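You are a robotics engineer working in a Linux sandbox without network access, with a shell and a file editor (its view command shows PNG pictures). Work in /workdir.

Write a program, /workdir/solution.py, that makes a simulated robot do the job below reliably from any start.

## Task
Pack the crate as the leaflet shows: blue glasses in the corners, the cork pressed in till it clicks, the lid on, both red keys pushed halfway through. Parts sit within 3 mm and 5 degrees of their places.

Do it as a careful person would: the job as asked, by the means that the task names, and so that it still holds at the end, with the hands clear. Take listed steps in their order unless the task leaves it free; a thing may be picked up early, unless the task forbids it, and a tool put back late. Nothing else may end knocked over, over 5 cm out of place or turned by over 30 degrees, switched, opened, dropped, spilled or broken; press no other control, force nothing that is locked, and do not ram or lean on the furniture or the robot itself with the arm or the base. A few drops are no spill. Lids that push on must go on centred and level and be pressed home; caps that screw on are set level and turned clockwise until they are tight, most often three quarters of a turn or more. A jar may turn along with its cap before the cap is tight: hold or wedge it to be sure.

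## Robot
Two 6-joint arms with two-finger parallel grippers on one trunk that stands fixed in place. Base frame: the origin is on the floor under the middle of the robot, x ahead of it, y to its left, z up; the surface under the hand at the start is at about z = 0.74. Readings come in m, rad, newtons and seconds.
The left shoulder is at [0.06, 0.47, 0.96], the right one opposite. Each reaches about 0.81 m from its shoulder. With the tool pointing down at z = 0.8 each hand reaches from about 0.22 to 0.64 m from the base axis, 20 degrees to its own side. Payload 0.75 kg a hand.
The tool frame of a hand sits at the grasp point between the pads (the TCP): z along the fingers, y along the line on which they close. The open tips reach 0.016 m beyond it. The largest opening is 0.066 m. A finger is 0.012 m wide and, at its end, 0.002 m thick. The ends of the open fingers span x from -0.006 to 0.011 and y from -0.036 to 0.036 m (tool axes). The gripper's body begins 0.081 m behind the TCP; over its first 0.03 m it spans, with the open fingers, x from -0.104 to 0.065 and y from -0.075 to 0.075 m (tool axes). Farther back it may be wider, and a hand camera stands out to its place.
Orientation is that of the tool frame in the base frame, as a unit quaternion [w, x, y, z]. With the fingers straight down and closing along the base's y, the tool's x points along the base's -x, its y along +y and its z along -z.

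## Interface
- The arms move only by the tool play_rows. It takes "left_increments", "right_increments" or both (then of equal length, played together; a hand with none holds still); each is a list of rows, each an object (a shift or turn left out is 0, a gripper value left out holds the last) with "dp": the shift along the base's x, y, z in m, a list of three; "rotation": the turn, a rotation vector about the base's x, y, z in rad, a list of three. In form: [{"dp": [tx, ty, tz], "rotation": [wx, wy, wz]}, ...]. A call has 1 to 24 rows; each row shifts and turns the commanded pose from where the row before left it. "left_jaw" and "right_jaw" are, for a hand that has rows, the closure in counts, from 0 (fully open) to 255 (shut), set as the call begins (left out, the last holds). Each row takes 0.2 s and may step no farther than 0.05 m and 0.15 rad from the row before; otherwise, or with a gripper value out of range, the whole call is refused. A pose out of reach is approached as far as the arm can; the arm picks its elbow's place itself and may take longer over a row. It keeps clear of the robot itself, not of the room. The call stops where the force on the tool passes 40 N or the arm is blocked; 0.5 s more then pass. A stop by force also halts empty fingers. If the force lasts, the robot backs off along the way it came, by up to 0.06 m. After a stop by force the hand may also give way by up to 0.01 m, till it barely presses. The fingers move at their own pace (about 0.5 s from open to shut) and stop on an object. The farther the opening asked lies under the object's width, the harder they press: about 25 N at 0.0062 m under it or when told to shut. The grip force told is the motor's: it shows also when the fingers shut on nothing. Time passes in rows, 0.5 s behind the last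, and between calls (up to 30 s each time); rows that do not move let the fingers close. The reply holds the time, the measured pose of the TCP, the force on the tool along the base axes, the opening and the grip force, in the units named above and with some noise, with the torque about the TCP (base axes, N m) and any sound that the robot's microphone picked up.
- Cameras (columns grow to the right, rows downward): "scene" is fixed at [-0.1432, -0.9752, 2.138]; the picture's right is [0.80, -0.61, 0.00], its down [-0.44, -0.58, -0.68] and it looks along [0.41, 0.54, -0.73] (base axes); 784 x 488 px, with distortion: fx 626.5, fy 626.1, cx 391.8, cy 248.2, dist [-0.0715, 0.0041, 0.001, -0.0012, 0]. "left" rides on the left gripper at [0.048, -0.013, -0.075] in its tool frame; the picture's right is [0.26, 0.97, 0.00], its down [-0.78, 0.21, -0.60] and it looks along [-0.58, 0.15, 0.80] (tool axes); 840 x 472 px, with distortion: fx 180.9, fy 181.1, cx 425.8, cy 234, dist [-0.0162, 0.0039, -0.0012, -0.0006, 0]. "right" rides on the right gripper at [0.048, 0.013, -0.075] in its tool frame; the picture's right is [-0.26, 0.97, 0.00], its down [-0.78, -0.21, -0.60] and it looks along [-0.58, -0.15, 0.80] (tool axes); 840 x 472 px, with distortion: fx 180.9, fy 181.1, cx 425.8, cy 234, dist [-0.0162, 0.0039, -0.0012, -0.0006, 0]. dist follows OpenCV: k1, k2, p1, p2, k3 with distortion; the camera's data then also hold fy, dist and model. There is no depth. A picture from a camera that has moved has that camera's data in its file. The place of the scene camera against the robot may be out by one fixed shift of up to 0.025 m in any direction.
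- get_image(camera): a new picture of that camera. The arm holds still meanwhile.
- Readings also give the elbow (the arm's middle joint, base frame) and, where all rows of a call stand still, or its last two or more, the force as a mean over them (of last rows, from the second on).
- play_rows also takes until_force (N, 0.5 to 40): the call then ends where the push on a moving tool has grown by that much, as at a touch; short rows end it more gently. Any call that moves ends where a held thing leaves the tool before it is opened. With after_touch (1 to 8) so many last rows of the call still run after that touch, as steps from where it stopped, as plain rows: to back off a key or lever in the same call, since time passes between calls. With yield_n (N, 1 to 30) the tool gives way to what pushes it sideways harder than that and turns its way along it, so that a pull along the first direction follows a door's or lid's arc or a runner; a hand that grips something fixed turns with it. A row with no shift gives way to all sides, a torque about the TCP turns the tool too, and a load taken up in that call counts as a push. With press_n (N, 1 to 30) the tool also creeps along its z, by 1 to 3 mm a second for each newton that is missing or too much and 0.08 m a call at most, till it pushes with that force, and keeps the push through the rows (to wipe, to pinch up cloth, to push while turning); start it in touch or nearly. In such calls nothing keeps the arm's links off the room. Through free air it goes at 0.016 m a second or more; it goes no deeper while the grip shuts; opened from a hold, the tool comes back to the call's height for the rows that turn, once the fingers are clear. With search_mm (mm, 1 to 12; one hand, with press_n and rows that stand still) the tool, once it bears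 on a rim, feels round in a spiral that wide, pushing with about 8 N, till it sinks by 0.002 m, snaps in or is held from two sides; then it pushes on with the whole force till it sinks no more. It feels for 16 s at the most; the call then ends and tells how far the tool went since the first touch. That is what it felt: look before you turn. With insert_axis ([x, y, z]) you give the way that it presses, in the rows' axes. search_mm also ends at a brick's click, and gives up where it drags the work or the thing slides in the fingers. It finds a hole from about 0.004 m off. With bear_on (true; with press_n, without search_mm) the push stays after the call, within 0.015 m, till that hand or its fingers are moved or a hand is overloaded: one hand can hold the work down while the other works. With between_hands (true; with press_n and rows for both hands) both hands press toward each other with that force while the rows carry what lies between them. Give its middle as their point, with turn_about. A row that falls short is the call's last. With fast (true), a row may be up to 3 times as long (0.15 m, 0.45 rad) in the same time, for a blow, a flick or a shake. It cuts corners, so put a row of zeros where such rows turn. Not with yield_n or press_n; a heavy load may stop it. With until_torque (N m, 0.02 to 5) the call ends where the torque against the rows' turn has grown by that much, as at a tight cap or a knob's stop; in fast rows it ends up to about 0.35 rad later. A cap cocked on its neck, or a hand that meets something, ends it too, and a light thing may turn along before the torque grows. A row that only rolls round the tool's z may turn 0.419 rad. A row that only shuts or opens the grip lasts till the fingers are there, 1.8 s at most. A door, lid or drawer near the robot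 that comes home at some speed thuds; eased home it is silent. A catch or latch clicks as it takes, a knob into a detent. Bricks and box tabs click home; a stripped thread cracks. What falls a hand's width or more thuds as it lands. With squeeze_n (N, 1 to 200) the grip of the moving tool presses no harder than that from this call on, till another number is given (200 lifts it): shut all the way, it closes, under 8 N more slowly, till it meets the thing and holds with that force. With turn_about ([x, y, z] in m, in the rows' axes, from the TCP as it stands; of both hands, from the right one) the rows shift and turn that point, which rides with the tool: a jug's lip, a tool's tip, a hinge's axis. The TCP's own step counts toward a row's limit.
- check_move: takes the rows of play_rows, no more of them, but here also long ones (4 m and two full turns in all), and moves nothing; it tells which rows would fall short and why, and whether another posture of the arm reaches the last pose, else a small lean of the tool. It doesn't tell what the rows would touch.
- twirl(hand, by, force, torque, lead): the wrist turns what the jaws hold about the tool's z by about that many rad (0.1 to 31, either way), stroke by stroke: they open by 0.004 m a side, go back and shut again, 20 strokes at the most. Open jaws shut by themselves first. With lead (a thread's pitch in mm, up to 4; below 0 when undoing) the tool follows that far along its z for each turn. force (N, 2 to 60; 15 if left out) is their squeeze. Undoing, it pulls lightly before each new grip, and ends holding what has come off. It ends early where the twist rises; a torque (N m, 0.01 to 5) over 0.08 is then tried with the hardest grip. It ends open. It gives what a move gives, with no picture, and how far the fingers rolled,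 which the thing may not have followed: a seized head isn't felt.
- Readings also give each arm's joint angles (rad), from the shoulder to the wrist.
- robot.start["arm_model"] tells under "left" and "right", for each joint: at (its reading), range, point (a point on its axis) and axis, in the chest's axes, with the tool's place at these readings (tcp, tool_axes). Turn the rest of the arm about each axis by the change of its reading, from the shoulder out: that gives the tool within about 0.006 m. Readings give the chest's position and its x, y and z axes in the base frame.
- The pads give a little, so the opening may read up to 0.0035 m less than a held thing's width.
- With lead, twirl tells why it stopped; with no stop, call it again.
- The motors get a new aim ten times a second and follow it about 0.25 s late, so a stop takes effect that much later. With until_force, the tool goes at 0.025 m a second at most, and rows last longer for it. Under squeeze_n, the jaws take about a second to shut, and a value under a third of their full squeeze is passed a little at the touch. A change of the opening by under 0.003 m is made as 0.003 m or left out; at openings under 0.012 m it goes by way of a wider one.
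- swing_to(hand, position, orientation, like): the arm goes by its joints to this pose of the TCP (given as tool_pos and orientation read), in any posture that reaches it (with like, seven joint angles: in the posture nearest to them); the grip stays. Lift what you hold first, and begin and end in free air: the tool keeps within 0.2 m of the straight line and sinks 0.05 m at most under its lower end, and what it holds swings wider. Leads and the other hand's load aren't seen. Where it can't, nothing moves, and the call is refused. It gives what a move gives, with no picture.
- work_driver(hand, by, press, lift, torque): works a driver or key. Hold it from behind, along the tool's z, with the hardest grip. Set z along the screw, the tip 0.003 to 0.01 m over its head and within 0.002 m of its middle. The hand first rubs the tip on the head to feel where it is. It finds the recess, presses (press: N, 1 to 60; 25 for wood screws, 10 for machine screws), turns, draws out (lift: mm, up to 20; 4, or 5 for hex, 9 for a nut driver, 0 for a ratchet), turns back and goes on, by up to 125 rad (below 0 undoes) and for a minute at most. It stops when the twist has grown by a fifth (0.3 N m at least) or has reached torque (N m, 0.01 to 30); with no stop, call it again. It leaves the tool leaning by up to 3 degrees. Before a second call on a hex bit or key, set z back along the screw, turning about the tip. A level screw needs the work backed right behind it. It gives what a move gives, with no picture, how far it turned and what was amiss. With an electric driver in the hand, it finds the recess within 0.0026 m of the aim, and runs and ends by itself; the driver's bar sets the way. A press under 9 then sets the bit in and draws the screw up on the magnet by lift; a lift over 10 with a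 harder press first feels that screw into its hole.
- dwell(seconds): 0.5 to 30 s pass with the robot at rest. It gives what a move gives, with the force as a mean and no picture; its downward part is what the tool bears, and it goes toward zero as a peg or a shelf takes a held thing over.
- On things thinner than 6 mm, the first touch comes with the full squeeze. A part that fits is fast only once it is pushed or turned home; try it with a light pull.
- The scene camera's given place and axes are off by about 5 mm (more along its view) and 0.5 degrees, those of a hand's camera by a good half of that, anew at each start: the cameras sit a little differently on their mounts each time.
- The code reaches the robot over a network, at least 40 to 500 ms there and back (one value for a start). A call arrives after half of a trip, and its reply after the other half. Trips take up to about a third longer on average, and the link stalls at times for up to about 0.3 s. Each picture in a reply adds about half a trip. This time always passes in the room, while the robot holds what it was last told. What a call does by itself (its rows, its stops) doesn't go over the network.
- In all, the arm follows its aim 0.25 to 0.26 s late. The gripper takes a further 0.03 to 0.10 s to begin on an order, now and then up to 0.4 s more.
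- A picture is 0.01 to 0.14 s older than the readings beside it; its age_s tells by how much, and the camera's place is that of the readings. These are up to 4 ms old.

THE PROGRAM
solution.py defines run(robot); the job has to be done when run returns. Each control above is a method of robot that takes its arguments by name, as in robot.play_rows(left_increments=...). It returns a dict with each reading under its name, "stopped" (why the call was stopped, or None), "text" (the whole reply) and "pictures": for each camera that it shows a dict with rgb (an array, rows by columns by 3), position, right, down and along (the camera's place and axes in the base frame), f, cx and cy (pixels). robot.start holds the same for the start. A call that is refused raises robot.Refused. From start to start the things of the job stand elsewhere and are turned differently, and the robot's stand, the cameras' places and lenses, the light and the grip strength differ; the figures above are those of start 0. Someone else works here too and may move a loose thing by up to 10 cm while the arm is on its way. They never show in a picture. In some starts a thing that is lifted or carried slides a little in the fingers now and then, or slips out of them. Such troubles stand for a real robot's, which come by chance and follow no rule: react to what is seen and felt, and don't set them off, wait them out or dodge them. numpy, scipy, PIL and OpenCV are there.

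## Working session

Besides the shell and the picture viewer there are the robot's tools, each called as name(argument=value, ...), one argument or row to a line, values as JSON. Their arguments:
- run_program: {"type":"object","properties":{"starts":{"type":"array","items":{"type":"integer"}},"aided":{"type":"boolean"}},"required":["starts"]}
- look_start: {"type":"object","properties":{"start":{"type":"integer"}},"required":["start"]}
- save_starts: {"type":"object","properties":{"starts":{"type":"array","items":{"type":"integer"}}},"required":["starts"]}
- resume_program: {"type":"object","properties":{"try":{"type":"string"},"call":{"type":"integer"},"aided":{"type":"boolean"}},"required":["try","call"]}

Start 0 reads:
time: 0.0
left_tool_pos: [0.333, 0.1202, 1.0022]
left_orientation: [-0.004, 0.001, 1.0, 0.005]
left_force: [0.9, 0.1, 0.8]
left_wrist_torque: [0.01, -0.01, -0.03]
left_grip_width: 0.0661
left_finger_force: 0.1
left_joint angles: [0.908, 0.307, 0.0, 1.349, 0.0, 1.497, 0.906]
left_elbow: [0.1512, 0.3539, 1.2278]
right_tool_pos: [0.3131, -0.1664, 1.0905]
right_orientation: [-0.003, -0.002, 1.0, -0.003]
right_force: [-0.4, 0.0, 0.2]
right_wrist_torque: [-0.03, 0.03, 0.0]
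right_grip_width: 0.0661
right_finger_force: 0.2
right_joint angles: [0.876, 0.136, 0.0, 1.297, 0.002, 1.717, 0.873]
right_elbow: [0.124, -0.3931, 1.249]
chest position: [-0.0001, -0.0001, 0.9599]
chest axes: [[1.0, 0.0004, 0.0], [-0.0004, 1.0, 0.0], [0.0, 0.0, 1.0]]
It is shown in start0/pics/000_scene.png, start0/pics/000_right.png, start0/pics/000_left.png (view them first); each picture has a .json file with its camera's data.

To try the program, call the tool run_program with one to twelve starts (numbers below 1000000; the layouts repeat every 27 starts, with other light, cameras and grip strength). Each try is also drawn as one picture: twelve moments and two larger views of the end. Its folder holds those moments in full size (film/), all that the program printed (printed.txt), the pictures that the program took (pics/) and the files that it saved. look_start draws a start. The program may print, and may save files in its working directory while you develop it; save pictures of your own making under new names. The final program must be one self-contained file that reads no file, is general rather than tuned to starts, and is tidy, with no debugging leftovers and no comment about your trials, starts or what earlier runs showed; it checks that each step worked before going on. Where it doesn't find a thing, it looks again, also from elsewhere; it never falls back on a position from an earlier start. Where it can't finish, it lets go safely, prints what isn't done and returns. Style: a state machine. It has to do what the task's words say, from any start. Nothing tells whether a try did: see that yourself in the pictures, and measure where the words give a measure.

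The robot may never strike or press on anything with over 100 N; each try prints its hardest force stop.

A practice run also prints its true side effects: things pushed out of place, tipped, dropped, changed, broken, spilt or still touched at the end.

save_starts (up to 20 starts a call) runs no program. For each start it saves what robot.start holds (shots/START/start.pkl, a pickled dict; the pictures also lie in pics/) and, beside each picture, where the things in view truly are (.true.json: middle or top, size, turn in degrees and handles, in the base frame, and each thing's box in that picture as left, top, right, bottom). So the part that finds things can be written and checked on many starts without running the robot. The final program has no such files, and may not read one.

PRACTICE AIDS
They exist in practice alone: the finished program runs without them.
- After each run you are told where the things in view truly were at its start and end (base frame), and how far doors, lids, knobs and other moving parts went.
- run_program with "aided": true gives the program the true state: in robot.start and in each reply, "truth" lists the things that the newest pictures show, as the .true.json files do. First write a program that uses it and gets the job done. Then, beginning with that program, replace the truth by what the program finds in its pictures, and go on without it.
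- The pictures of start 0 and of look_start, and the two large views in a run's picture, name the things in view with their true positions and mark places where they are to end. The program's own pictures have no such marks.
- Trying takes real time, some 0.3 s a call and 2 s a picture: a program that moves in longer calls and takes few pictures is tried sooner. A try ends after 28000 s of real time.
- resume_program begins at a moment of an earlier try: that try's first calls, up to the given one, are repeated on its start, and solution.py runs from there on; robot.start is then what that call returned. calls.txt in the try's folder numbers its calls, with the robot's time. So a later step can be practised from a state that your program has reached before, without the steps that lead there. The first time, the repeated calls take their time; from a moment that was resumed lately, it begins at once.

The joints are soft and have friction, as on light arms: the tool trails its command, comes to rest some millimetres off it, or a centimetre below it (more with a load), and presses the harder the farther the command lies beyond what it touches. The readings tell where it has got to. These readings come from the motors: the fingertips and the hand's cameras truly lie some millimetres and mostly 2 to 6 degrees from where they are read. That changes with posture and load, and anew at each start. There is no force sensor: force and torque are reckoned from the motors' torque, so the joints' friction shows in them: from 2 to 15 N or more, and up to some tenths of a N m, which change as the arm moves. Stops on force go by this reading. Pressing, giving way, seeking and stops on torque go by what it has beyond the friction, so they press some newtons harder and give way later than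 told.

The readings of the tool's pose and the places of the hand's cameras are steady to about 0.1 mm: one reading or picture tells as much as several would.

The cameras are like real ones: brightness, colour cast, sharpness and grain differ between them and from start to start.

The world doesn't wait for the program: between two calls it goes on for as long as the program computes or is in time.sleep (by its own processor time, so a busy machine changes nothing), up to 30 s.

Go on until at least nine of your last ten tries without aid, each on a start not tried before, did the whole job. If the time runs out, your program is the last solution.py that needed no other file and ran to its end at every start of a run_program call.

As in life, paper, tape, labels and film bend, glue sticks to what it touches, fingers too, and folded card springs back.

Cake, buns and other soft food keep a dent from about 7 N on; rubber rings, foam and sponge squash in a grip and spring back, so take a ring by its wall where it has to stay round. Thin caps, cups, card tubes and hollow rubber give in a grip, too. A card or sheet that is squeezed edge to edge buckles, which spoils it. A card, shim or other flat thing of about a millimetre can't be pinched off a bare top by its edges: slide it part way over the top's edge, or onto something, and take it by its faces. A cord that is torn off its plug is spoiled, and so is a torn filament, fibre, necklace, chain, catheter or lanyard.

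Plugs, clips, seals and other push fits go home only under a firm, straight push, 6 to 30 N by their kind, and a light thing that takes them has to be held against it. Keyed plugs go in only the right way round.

```bash
cd /workdir; ls -laR . | head -50; cat start0/pics/*.json; nproc; free -g; python3 -V
```

```text
.:
total 16
drwxr-xr-x  4 agent agent 4096 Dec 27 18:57 .
drwxr-xr-x 22 root  root  4096 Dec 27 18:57 ..
drwxr-xr-x  2 agent agent 4096 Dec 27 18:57 pics
drwxr-xr-x  3 agent agent 4096 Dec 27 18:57 start0

./pics:
total 8
drwxr-xr-x 2 agent agent 4096 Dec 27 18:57 .
drwxr-xr-x 4 agent agent 4096 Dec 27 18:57 ..

./start0:
total 12
drwxr-xr-x 3 agent agent 4096 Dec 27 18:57 .
drwxr-xr-x 4 agent agent 4096 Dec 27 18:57 ..
drwxr-xr-x 2 agent agent 4096 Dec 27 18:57 pics

./start0/pics:
total 1596
drwxr-xr-x 2 agent agent   4096 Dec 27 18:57 .
drwxr-xr-x 3 agent agent   4096 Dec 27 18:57 ..
-rw-r--r-- 1 agent agent    276 Jan  1  1970 000_left.json
-rw-r--r-- 1 agent agent 492105 Jan  1  1970 000_left.png
-rw-r--r-- 1 agent agent    277 Jan  1  1970 000_right.json
-rw-r--r-- 1 agent agent 607159 Jan  1  1970 000_right.png
-rw-r--r-- 1 agent agent    275 Jan  1  1970 000_scene.json
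-rw-r--r-- 1 agent agent 504783 Jan  1  1970 000_scene.png
{"position": [0.2857, 0.1068, 1.0764], "right": [-0.2547, 0.9669, 0.0113], "down": [0.7799, 0.1985, 0.5936], "along": [0.5717, 0.16, -0.8047], "f": 180.9, "cx": 425.8, "cy": 234.0, "fy": 181.1, "dist": [-0.0162, 0.0039, -0.0012, -0.0006, 0], "model": "radial", "age_s": 0.074}{"position": [0.2644, -0.1543, 1.1666], "right": [0.2534, 0.9674, -0.007], "down": [0.7792, -0.1998, 0.594], "along": [0.5733, -0.156, -0.8044], "f": 180.9, "cx": 425.8, "cy": 234.0, "fy": 181.1, "dist": [-0.0162, 0.0039, -0.0012, -0.0006, 0], "model": "radial", "age_s": 0.07}{"position": [-0.1432, -0.9752, 2.138], "right": [0.7961, -0.6052, 0.0], "down": [-0.4438, -0.5837, -0.68], "along": [0.4116, 0.5413, -0.7332], "f": 626.5, "cx": 391.8, "cy": 248.2, "fy": 626.1, "dist": [-0.0715, 0.0041, 0.001, -0.0012, 0], "model": "radial", "age_s": 0.089}2
               total        used        free      shared  buff/cache   available
Mem:               3           0           3           0           0           3
Swap:              0           0           0
Python 3.13.15
```

View /workdir/start0/pics/000_scene.png

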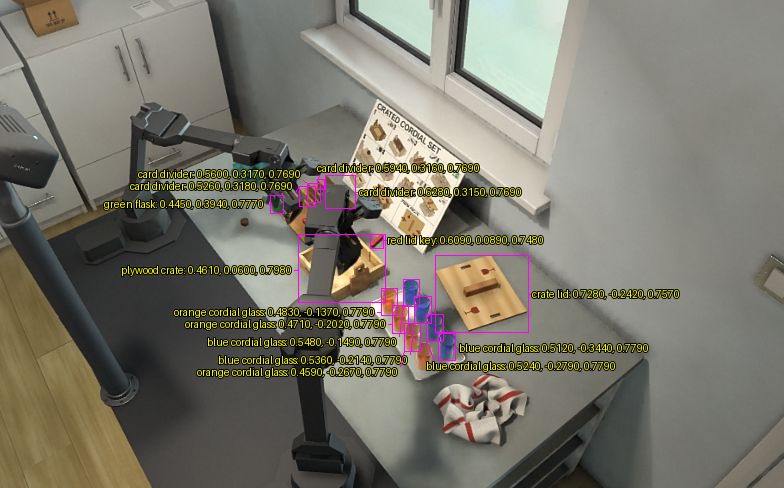

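View /workdir/start0/pics/000_right.png

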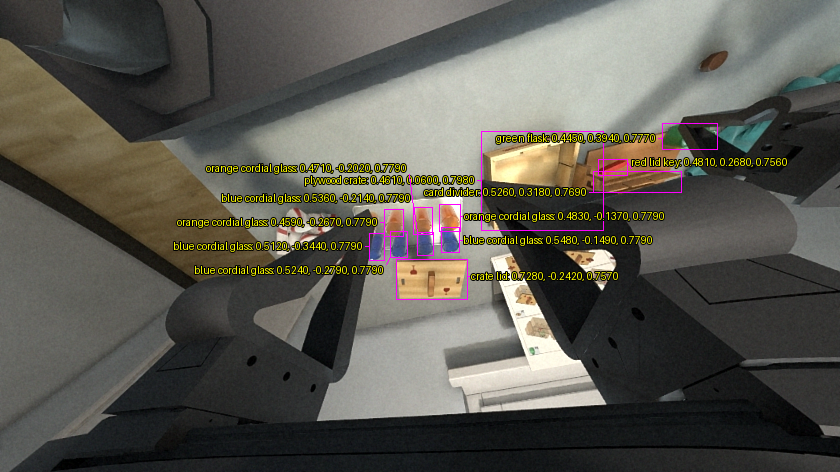

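View /workdir/start0/pics/000_left.png

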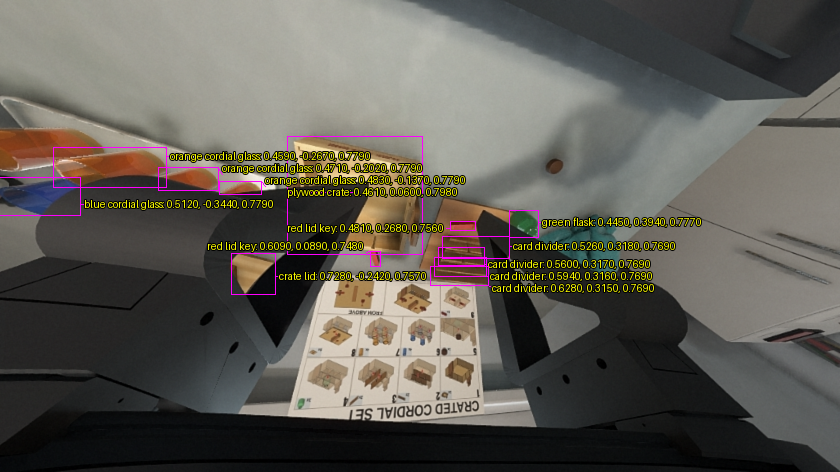

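save_starts(
  starts=[0,1,2,3,4,5,6,7,8,9,10,11,12,13,14,15,16,17,18,19],
)

```text
shots/0: start.pkl, pics/000_scene.true.json, pics/000_right.true.json, pics/000_left.true.json
shots/1: start.pkl, pics/000_scene.true.json, pics/000_right.true.json, pics/000_left.true.json
shots/2: start.pkl, pics/000_scene.true.json, pics/000_right.true.json, pics/000_left.true.json
shots/3: start.pkl, pics/000_scene.true.json, pics/000_right.true.json, pics/000_left.true.json
shots/4: start.pkl, pics/000_scene.true.json, pics/000_right.true.json, pics/000_left.true.json
shots/5: start.pkl, pics/000_scene.true.json, pics/000_right.true.json, pics/000_left.true.json
shots/6: start.pkl, pics/000_scene.true.json, pics/000_right.true.json, pics/000_left.true.json
shots/7: start.pkl, pics/000_scene.true.json, pics/000_right.true.json, pics/000_left.true.json
shots/8: start.pkl, pics/000_scene.true.json, pics/000_right.true.json, pics/000_left.true.json
shots/9: start.pkl, pics/000_scene.true.json, pics/000_right.true.json, pics/000_left.true.json
shots/10: start.pkl, pics/000_scene.true.json, pics/000_right.true.json, pics/000_left.true.json
shots/11: start.pkl, pics/000_scene.true.json, pics/000_right.true.json, pics/000_left.true.json
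shots/12: start.pkl, pics/000_scene.true.json, pics/000_right.true.json, pics/000_left.true.json
shots/13: start.pkl, pics/000_scene.true.json, pics/000_right.true.json, pics/000_left.true.json
shots/14: start.pkl, pics/000_scene.true.json, pics/000_right.true.json, pics/000_left.true.json
shots/15: start.pkl, pics/000_scene.true.json, pics/000_right.true.json, pics/000_left.true.json
shots/16: start.pkl, pics/000_scene.true.json, pics/000_right.true.json, pics/000_left.true.json
shots/17: start.pkl, pics/000_scene.true.json, pics/000_right.true.json, pics/000_left.true.json
shots/18: start.pkl, pics/000_scene.true.json, pics/000_right.true.json, pics/000_left.true.json
shots/19: start.pkl, pics/000_scene.true.json, pics/000_right.true.json, pics/000_left.true.json
```

look_start(
  start=1,
)

```text
time: 0.0
left_tool_pos: [0.262, 0.1252, 1.0829]
left_orientation: [-0.002, 0.0, 1.0, 0.005]
left_force: [0.0, -0.5, -0.4]
left_wrist_torque: [-0.01, 0.0, 0.04]
left_grip_width: 0.0659
left_finger_force: 0.0
left_joint angles: [1.042, 0.15, 0.0, 1.304, -0.002, 1.698, 1.04]
left_elbow: [0.1119, 0.38, 1.248]
right_tool_pos: [0.2694, -0.1066, 1.0687]
right_orientation: [-0.004, -0.001, 1.0, -0.005]
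right_force: [0.1, -0.1, -0.8]
right_wrist_torque: [-0.03, -0.01, 0.02]
right_grip_width: 0.0659
right_finger_force: 0.0
right_joint angles: [1.047, 0.218, 0.0, 1.257, 0.002, 1.679, 1.045]
right_elbow: [0.122, -0.363, 1.2401]
chest position: [0.0, -0.0001, 0.9599]
chest axes: [[1.0, 0.0, 0.0], [0.0, 1.0, 0.0], [0.0, 0.0, 1.0]]
pictures: runs/002_start1/pics/000_scene.png, runs/002_start1/pics/000_right.png, runs/002_start1/pics/000_left.png
```

```bash
cd /workdir; python3 - <<'E'
import json,pickle
for c in ['scene','left','right']:
    d=json.load(open(f'shots/0/pics/000_{c}.true.json'))
    print(c)
    if isinstance(d,dict):
        for k,v in d.items():
            if isinstance(v,list):
                for x in v: print('  ',k,x)
            else: print(k,v)
    else:
        for x in d: print(x)
s=pickle.load(open('shots/0/start.pkl','rb'))
for k,v in s.items():
    if k=='pictures':
        for c,p in v.items(): print(c,{a:(b if a!='rgb' else b.shape) for a,b in p.items()})
    else: print(k,v)
E
ls shots/0/pics; pip list 2>/dev/null
```

```text
scene
time_s 0.0
   things {'name': 'plywood crate', 'centre': [0.461, 0.06, 0.798], 'size': [0.198, 0.18, 0.116], 'yaw': -91.0, 'tilt': 0, 'foot_top_z': [0.74, 0.856], 'box': [298, 234, 385, 302]}
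   things {'name': 'crate lid', 'centre': [0.728, -0.242, 0.757], 'size': [0.224, 0.18, 0.034], 'yaw': -106.0, 'tilt': 0, 'foot_top_z': [0.74, 0.774], 'box': [435, 255, 528, 332]}
   things {'name': 'card divider', 'centre': [0.526, 0.318, 0.769], 'size': [0.168, 0.003, 0.042], 'yaw': -92.0, 'tilt': 0, 'foot_top_z': [0.748, 0.79], 'box': [299, 186, 315, 206]}
   things {'name': 'card divider', 'centre': [0.56, 0.317, 0.769], 'size': [0.168, 0.003, 0.042], 'yaw': -92.0, 'tilt': 0, 'foot_top_z': [0.748, 0.79], 'box': [307, 183, 320, 202]}
   things {'name': 'card divider', 'centre': [0.594, 0.316, 0.769], 'size': [0.168, 0.003, 0.042], 'yaw': -92.0, 'tilt': 180, 'foot_top_z': [0.748, 0.79], 'box': [317, 179, 324, 189]}
   things {'name': 'card divider', 'centre': [0.628, 0.315, 0.769], 'size': [0.168, 0.003, 0.042], 'yaw': -92.0, 'tilt': 180, 'foot_top_z': [0.748, 0.79], 'box': [325, 175, 355, 208]}
   things {'name': 'green flask', 'centre': [0.445, 0.394, 0.777], 'size': [0.046, 0.046, 0.058], 'yaw': 161.0, 'tilt': 0, 'foot_top_z': [0.748, 0.806], 'box': [270, 195, 283, 213]}
   things {'name': 'red lid key', 'centre': [0.481, 0.268, 0.756], 'size': [0.054, 0.012, 0.016], 'yaw': -78.0, 'tilt': 0, 'foot_top_z': [0.748, 0.764]}
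   things {'name': 'red lid key', 'centre': [0.609, 0.089, 0.748], 'size': [0.054, 0.012, 0.016], 'yaw': 15.0, 'tilt': 0, 'foot_top_z': [0.74, 0.756], 'box': [370, 234, 383, 248]}
   things {'name': 'blue cordial glass', 'centre': [0.548, -0.149, 0.779], 'size': [0.042, 0.04, 0.07], 'yaw': 80.0, 'tilt': 0, 'foot_top_z': [0.744, 0.814], 'box': [403, 279, 419, 306]}
   things {'name': 'blue cordial glass', 'centre': [0.536, -0.214, 0.779], 'size': [0.042, 0.04, 0.07], 'yaw': 80.0, 'tilt': 0, 'foot_top_z': [0.744, 0.814], 'box': [414, 296, 431, 323]}
   things {'name': 'blue cordial glass', 'centre': [0.524, -0.279, 0.779], 'size': [0.042, 0.04, 0.07], 'yaw': 80.0, 'tilt': 0, 'foot_top_z': [0.744, 0.814], 'box': [426, 314, 443, 341]}
   things {'name': 'blue cordial glass', 'centre': [0.512, -0.344, 0.779], 'size': [0.042, 0.04, 0.07], 'yaw': 80.0, 'tilt': 0, 'foot_top_z': [0.744, 0.814], 'box': [438, 333, 455, 360]}
   things {'name': 'orange cordial glass', 'centre': [0.483, -0.137, 0.779], 'size': [0.042, 0.04, 0.07], 'yaw': 80.0, 'tilt': 0, 'foot_top_z': [0.744, 0.814], 'box': [381, 288, 397, 315]}
   things {'name': 'orange cordial glass', 'centre': [0.471, -0.202, 0.779], 'size': [0.042, 0.04, 0.07], 'yaw': 80.0, 'tilt': 0, 'foot_top_z': [0.744, 0.814], 'box': [392, 305, 408, 333]}
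   things {'name': 'orange cordial glass', 'centre': [0.459, -0.267, 0.779], 'size': [0.042, 0.04, 0.07], 'yaw': 80.0, 'tilt': 0, 'foot_top_z': [0.744, 0.814], 'box': [404, 323, 420, 351]}
left
time_s 0.0
   things {'name': 'plywood crate', 'centre': [0.461, 0.06, 0.798], 'size': [0.198, 0.18, 0.116], 'yaw': -91.0, 'tilt': 0, 'foot_top_z': [0.74, 0.856], 'box': [287, 136, 422, 254]}
   things {'name': 'crate lid', 'centre': [0.728, -0.242, 0.757], 'size': [0.224, 0.18, 0.034], 'yaw': -106.0, 'tilt': 0, 'foot_top_z': [0.74, 0.774], 'box': [231, 253, 275, 294]}
   things {'name': 'card divider', 'centre': [0.526, 0.318, 0.769], 'size': [0.168, 0.003, 0.042], 'yaw': -92.0, 'tilt': 0, 'foot_top_z': [0.748, 0.79], 'box': [442, 236, 509, 258]}
   things {'name': 'card divider', 'centre': [0.56, 0.317, 0.769], 'size': [0.168, 0.003, 0.042], 'yaw': -92.0, 'tilt': 0, 'foot_top_z': [0.748, 0.79], 'box': [438, 247, 484, 265]}
   things {'name': 'card divider', 'centre': [0.594, 0.316, 0.769], 'size': [0.168, 0.003, 0.042], 'yaw': -92.0, 'tilt': 180, 'foot_top_z': [0.748, 0.79], 'box': [434, 257, 486, 276]}
   things {'name': 'card divider', 'centre': [0.628, 0.315, 0.769], 'size': [0.168, 0.003, 0.042], 'yaw': -92.0, 'tilt': 180, 'foot_top_z': [0.748, 0.79], 'box': [430, 266, 488, 285]}
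   things {'name': 'green flask', 'centre': [0.445, 0.394, 0.777], 'size': [0.046, 0.046, 0.058], 'yaw': 161.0, 'tilt': 0, 'foot_top_z': [0.748, 0.806], 'box': [509, 210, 538, 237]}
   things {'name': 'red lid key', 'centre': [0.481, 0.268, 0.756], 'size': [0.054, 0.012, 0.016], 'yaw': -78.0, 'tilt': 0, 'foot_top_z': [0.748, 0.764], 'box': [450, 221, 475, 230]}
   things {'name': 'red lid key', 'centre': [0.609, 0.089, 0.748], 'size': [0.054, 0.012, 0.016], 'yaw': 15.0, 'tilt': 0, 'foot_top_z': [0.74, 0.756], 'box': [370, 251, 380, 266]}
   things {'name': 'blue cordial glass', 'centre': [0.548, -0.149, 0.779], 'size': [0.042, 0.04, 0.07], 'yaw': 80.0, 'tilt': 0, 'foot_top_z': [0.744, 0.814]}
   things {'name': 'blue cordial glass', 'centre': [0.536, -0.214, 0.779], 'size': [0.042, 0.04, 0.07], 'yaw': 80.0, 'tilt': 0, 'foot_top_z': [0.744, 0.814]}
   things {'name': 'blue cordial glass', 'centre': [0.524, -0.279, 0.779], 'size': [0.042, 0.04, 0.07], 'yaw': 80.0, 'tilt': 0, 'foot_top_z': [0.744, 0.814]}
   things {'name': 'blue cordial glass', 'centre': [0.512, -0.344, 0.779], 'size': [0.042, 0.04, 0.07], 'yaw': 80.0, 'tilt': 0, 'foot_top_z': [0.744, 0.814], 'box': [-2, 177, 80, 215]}
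   things {'name': 'orange cordial glass', 'centre': [0.483, -0.137, 0.779], 'size': [0.042, 0.04, 0.07], 'yaw': 80.0, 'tilt': 0, 'foot_top_z': [0.744, 0.814], 'box': [219, 181, 261, 194]}
   things {'name': 'orange cordial glass', 'centre': [0.471, -0.202, 0.779], 'size': [0.042, 0.04, 0.07], 'yaw': 80.0, 'tilt': 0, 'foot_top_z': [0.744, 0.814], 'box': [158, 167, 218, 190]}
   things {'name': 'orange cordial glass', 'centre': [0.459, -0.267, 0.779], 'size': [0.042, 0.04, 0.07], 'yaw': 80.0, 'tilt': 0, 'foot_top_z': [0.744, 0.814], 'box': [53, 147, 166, 187]}
right
time_s 0.0
   things {'name': 'plywood crate', 'centre': [0.461, 0.06, 0.798], 'size': [0.198, 0.18, 0.116], 'yaw': -91.0, 'tilt': 0, 'foot_top_z': [0.74, 0.856], 'box': [481, 131, 603, 230]}
   things {'name': 'crate lid', 'centre': [0.728, -0.242, 0.757], 'size': [0.224, 0.18, 0.034], 'yaw': -106.0, 'tilt': 0, 'foot_top_z': [0.74, 0.774], 'box': [396, 259, 467, 299]}
   things {'name': 'card divider', 'centre': [0.526, 0.318, 0.769], 'size': [0.168, 0.003, 0.042], 'yaw': -92.0, 'tilt': 0, 'foot_top_z': [0.748, 0.79], 'box': [593, 171, 681, 192]}
   things {'name': 'card divider', 'centre': [0.56, 0.317, 0.769], 'size': [0.168, 0.003, 0.042], 'yaw': -92.0, 'tilt': 0, 'foot_top_z': [0.748, 0.79]}
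   things {'name': 'card divider', 'centre': [0.594, 0.316, 0.769], 'size': [0.168, 0.003, 0.042], 'yaw': -92.0, 'tilt': 180, 'foot_top_z': [0.748, 0.79]}
   things {'name': 'card divider', 'centre': [0.628, 0.315, 0.769], 'size': [0.168, 0.003, 0.042], 'yaw': -92.0, 'tilt': 180, 'foot_top_z': [0.748, 0.79]}
   things {'name': 'green flask', 'centre': [0.445, 0.394, 0.777], 'size': [0.046, 0.046, 0.058], 'yaw': 161.0, 'tilt': 0, 'foot_top_z': [0.748, 0.806], 'box': [662, 123, 717, 149]}
   things {'name': 'red lid key', 'centre': [0.481, 0.268, 0.756], 'size': [0.054, 0.012, 0.016], 'yaw': -78.0, 'tilt': 0, 'foot_top_z': [0.748, 0.764], 'box': [598, 159, 627, 175]}
   things {'name': 'red lid key', 'centre': [0.609, 0.089, 0.748], 'size': [0.054, 0.012, 0.016], 'yaw': 15.0, 'tilt': 0, 'foot_top_z': [0.74, 0.756]}
   things {'name': 'blue cordial glass', 'centre': [0.548, -0.149, 0.779], 'size': [0.042, 0.04, 0.07], 'yaw': 80.0, 'tilt': 0, 'foot_top_z': [0.744, 0.814], 'box': [441, 227, 459, 252]}
   things {'name': 'blue cordial glass', 'centre': [0.536, -0.214, 0.779], 'size': [0.042, 0.04, 0.07], 'yaw': 80.0, 'tilt': 0, 'foot_top_z': [0.744, 0.814], 'box': [417, 232, 433, 255]}
   things {'name': 'blue cordial glass', 'centre': [0.524, -0.279, 0.779], 'size': [0.042, 0.04, 0.07], 'yaw': 80.0, 'tilt': 0, 'foot_top_z': [0.744, 0.814], 'box': [390, 231, 407, 257]}
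   things {'name': 'blue cordial glass', 'centre': [0.512, -0.344, 0.779], 'size': [0.042, 0.04, 0.07], 'yaw': 80.0, 'tilt': 0, 'foot_top_z': [0.744, 0.814], 'box': [369, 233, 384, 260]}
   things {'name': 'orange cordial glass', 'centre': [0.483, -0.137, 0.779], 'size': [0.042, 0.04, 0.07], 'yaw': 80.0, 'tilt': 0, 'foot_top_z': [0.744, 0.814], 'box': [439, 204, 460, 231]}
   things {'name': 'orange cordial glass', 'centre': [0.471, -0.202, 0.779], 'size': [0.042, 0.04, 0.07], 'yaw': 80.0, 'tilt': 0, 'foot_top_z': [0.744, 0.814], 'box': [413, 207, 432, 234]}
   things {'name': 'orange cordial glass', 'centre': [0.459, -0.267, 0.779], 'size': [0.042, 0.04, 0.07], 'yaw': 80.0, 'tilt': 0, 'foot_top_z': [0.744, 0.814], 'box': [384, 209, 403, 236]}
stopped None
text time: 0.0
left_tool_pos: [0.333, 0.1202, 1.0022]
left_orientation: [-0.004, 0.001, 1.0, 0.005]
left_force: [0.9, 0.1, 0.8]
left_wrist_torque: [0.01, -0.01, -0.03]
left_grip_width: 0.0661
left_finger_force: 0.1
left_joint angles: [0.908, 0.307, 0.0, 1.349, 0.0, 1.497, 0.906]
left_elbow: [0.1512, 0.3539, 1.2278]
right_tool_pos: [0.3131, -0.1664, 1.0905]
right_orientation: [-0.003, -0.002, 1.0, -0.003]
right_force: [-0.4, 0.0, 0.2]
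right_wrist_torque: [-0.03, 0.03, 0.0]
right_grip_width: 0.0661
right_finger_force: 0.2
right_joint angles: [0.876, 0.136, 0.0, 1.297, 0.002, 1.717, 0.873]
right_elbow: [0.124, -0.3931, 1.249]
chest position: [-0.0001, -0.0001, 0.9599]
chest axes: [[1.0, 0.0004, 0.0], [-0.0004, 1.0, 0.0], [0.0, 0.0, 1.0]]
time 0.0
left_tool_pos [0.333, 0.1202, 1.0022]
left_orientation [-0.004, 0.001, 1.0, 0.005]
left_force [0.9, 0.1, 0.8]
left_wrist_torque [0.01, -0.01, -0.03]
left_grip_width 0.0661
left_finger_force 0.1
left_joint angles [0.908, 0.307, 0.0, 1.349, 0.0, 1.497, 0.906]
left_elbow [0.1512, 0.3539, 1.2278]
right_tool_pos [0.3131, -0.1664, 1.0905]
right_orientation [-0.003, -0.002, 1.0, -0.003]
right_force [-0.4, 0.0, 0.2]
right_wrist_torque [-0.03, 0.03, 0.0]
right_grip_width 0.0661
right_finger_force 0.2
right_joint angles [0.876, 0.136, 0.0, 1.297, 0.002, 1.717, 0.873]
right_elbow [0.124, -0.3931, 1.249]
chest position [-0.0001, -0.0001, 0.9599]
chest axes [[1.0, 0.0004, 0.0], [-0.0004, 1.0, 0.0], [0.0, 0.0, 1.0]]
scene {'position': array([-0.1432, -0.9752,  2.138 ]), 'right': array([ 0.7961, -0.6052,  0.    ]), 'down': array([-0.4438, -0.5837, -0.68  ]), 'along': array([ 0.4116,  0.5413, -0.7332]), 'f': 626.5, 'cx': 391.8, 'cy': 248.2, 'fy': 626.1, 'dist': array([-0.0715,  0.0041,  0.001 , -0.0012,  0.    ]), 'model': 'radial', 'age_s': 0.089, 'rgb': (488, 784, 3)}
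right {'position': array([ 0.2644, -0.1543,  1.1666]), 'right': array([ 0.2534,  0.9674, -0.007 ]), 'down': array([ 0.7792, -0.1998,  0.594 ]), 'along': array([ 0.5733, -0.156 , -0.8044]), 'f': 180.9, 'cx': 425.8, 'cy': 234.0, 'fy': 181.1, 'dist': array([-0.0162,  0.0039, -0.0012, -0.0006,  0.    ]), 'model': 'radial', 'age_s': 0.07, 'rgb': (472, 840, 3)}
left {'position': array([0.2857, 0.1068, 1.0764]), 'right': array([-0.2547,  0.9669,  0.0113]), 'down': array([0.7799, 0.1985, 0.5936]), 'along': array([ 0.5717,  0.16  , -0.8047]), 'f': 180.9, 'cx': 425.8, 'cy': 234.0, 'fy': 181.1, 'dist': array([-0.0162,  0.0039, -0.0012, -0.0006,  0.    ]), 'model': 'radial', 'age_s': 0.074, 'rgb': (472, 840, 3)}
arm_model {'left': {'at': [0.90809, 0.30788, 0.0, 1.34931, 0.00035, 1.49784, 0.90565], 'range': [[-3.05433, 3.05433], [-1.81514, 1.22173], [0.0, 0.0], [0.03491, 3.10669], [-3.05433, 3.05433], [-1.8326, 2.19911], [-3.05433, 3.05433]], 'point': [[0.06, 0.47, -0.048], [0.06, 0.47, 0.0], [0.06, 0.47, 0.0], [0.1508, 0.3536, 0.2679], [0.2734, 0.1965, 0.2506], [0.3348, 0.118, 0.242], [0.3339, 0.1191, 0.1373]], 'axis': [[0.0, 0.0, -1.0], [0.7883, 0.6153, 0.0], [0.0, 0.0, 0.0], [0.7883, 0.6153, 0.0], [-0.613, 0.7854, 0.0862], [0.7883, 0.6153, -0.0004], [0.0086, -0.0104, 0.9999]], 'slides': [False, False, False, False, False, False, False], 'tcp': [0.3331, 0.1201, 0.0423], 'tool_axes': [[-1.0, 0.0015, 0.0078], [0.0016, 0.9999, 0.0104], [-0.0078, 0.0104, -0.9999]]}, 'right': {'at': [0.87563, 0.13579, 0.0, 1.29713, 0.00157, 1.71723, 0.87266], 'range': [[-3.05433, 3.05433], [-1.81514, 1.22173], [0.0, 0.0], [0.03491, 3.10669], [-3.05433, 3.05433], [-1.8326, 2.19911], [-3.05433, 3.05433]], 'point': [[0.06, -0.47, -0.0481], [0.06, -0.47, 0.0], [0.06, -0.47, 0.0], [0.1238, -0.3935, 0.2892],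 [0.2507, -0.2414, 0.3166], [0.3142, -0.1653, 0.3304], [0.3135, -0.1659, 0.2256]], 'axis': [[0.0, 0.0, 1.0], [-0.7679, 0.6405, 0.0], [0.0, 0.0, 0.0], [-0.7679, 0.6405, 0.0], [0.6345, 0.7607, 0.1374], [-0.7681, 0.6404, 0.0016], [-0.0067, -0.0056, -1.0]], 'slides': [False, False, False, False, False, False, False], 'tcp': [0.3129, -0.1664, 0.1306], 'tool_axes': [[-1.0, -0.0023, 0.0059], [-0.0024, 1.0, -0.0056], [-0.0059, -0.0056, -1.0]]}}
000_left.json
000_left.png
000_left.true.json
000_right.json
000_right.png
000_right.true.json
000_scene.json
000_scene.png
000_scene.true.json
```

View /workdir/runs/002_start1/pics/000_scene.png

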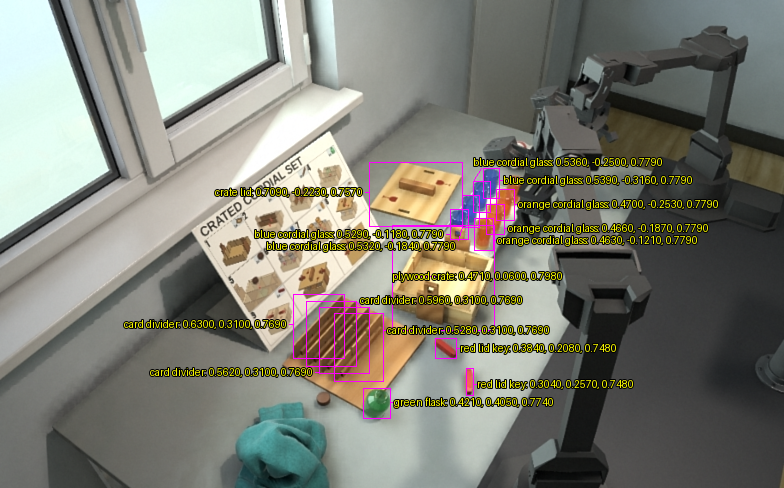

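save_starts(
  starts=[20,21,22,23,24,25,26,27,28,29,30,31,32,33,34,35,36,37,38,39],
)

```text
shots/20: start.pkl, pics/000_scene.true.json, pics/000_right.true.json, pics/000_left.true.json
shots/21: start.pkl, pics/000_scene.true.json, pics/000_right.true.json, pics/000_left.true.json
shots/22: start.pkl, pics/000_scene.true.json, pics/000_right.true.json, pics/000_left.true.json
shots/23: start.pkl, pics/000_scene.true.json, pics/000_right.true.json, pics/000_left.true.json
shots/24: start.pkl, pics/000_scene.true.json, pics/000_right.true.json, pics/000_left.true.json
shots/25: start.pkl, pics/000_scene.true.json, pics/000_right.true.json, pics/000_left.true.json
shots/26: start.pkl, pics/000_scene.true.json, pics/000_right.true.json, pics/000_left.true.json
shots/27: start.pkl, pics/000_scene.true.json, pics/000_right.true.json, pics/000_left.true.json
shots/28: start.pkl, pics/000_scene.true.json, pics/000_right.true.json, pics/000_left.true.json
shots/29: start.pkl, pics/000_scene.true.json, pics/000_right.true.json, pics/000_left.true.json
shots/30: start.pkl, pics/000_scene.true.json, pics/000_right.true.json, pics/000_left.true.json
shots/31: start.pkl, pics/000_scene.true.json, pics/000_right.true.json, pics/000_left.true.json
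shots/32: start.pkl, pics/000_scene.true.json, pics/000_right.true.json, pics/000_left.true.json
shots/33: start.pkl, pics/000_scene.true.json, pics/000_right.true.json, pics/000_left.true.json
shots/34: start.pkl, pics/000_scene.true.json, pics/000_right.true.json, pics/000_left.true.json
shots/35: start.pkl, pics/000_scene.true.json, pics/000_right.true.json, pics/000_left.true.json
shots/36: start.pkl, pics/000_scene.true.json, pics/000_right.true.json, pics/000_left.true.json
shots/37: start.pkl, pics/000_scene.true.json, pics/000_right.true.json, pics/000_left.true.json
shots/38: start.pkl, pics/000_scene.true.json, pics/000_right.true.json, pics/000_left.true.json
shots/39: start.pkl, pics/000_scene.true.json, pics/000_right.true.json, pics/000_left.true.json
```

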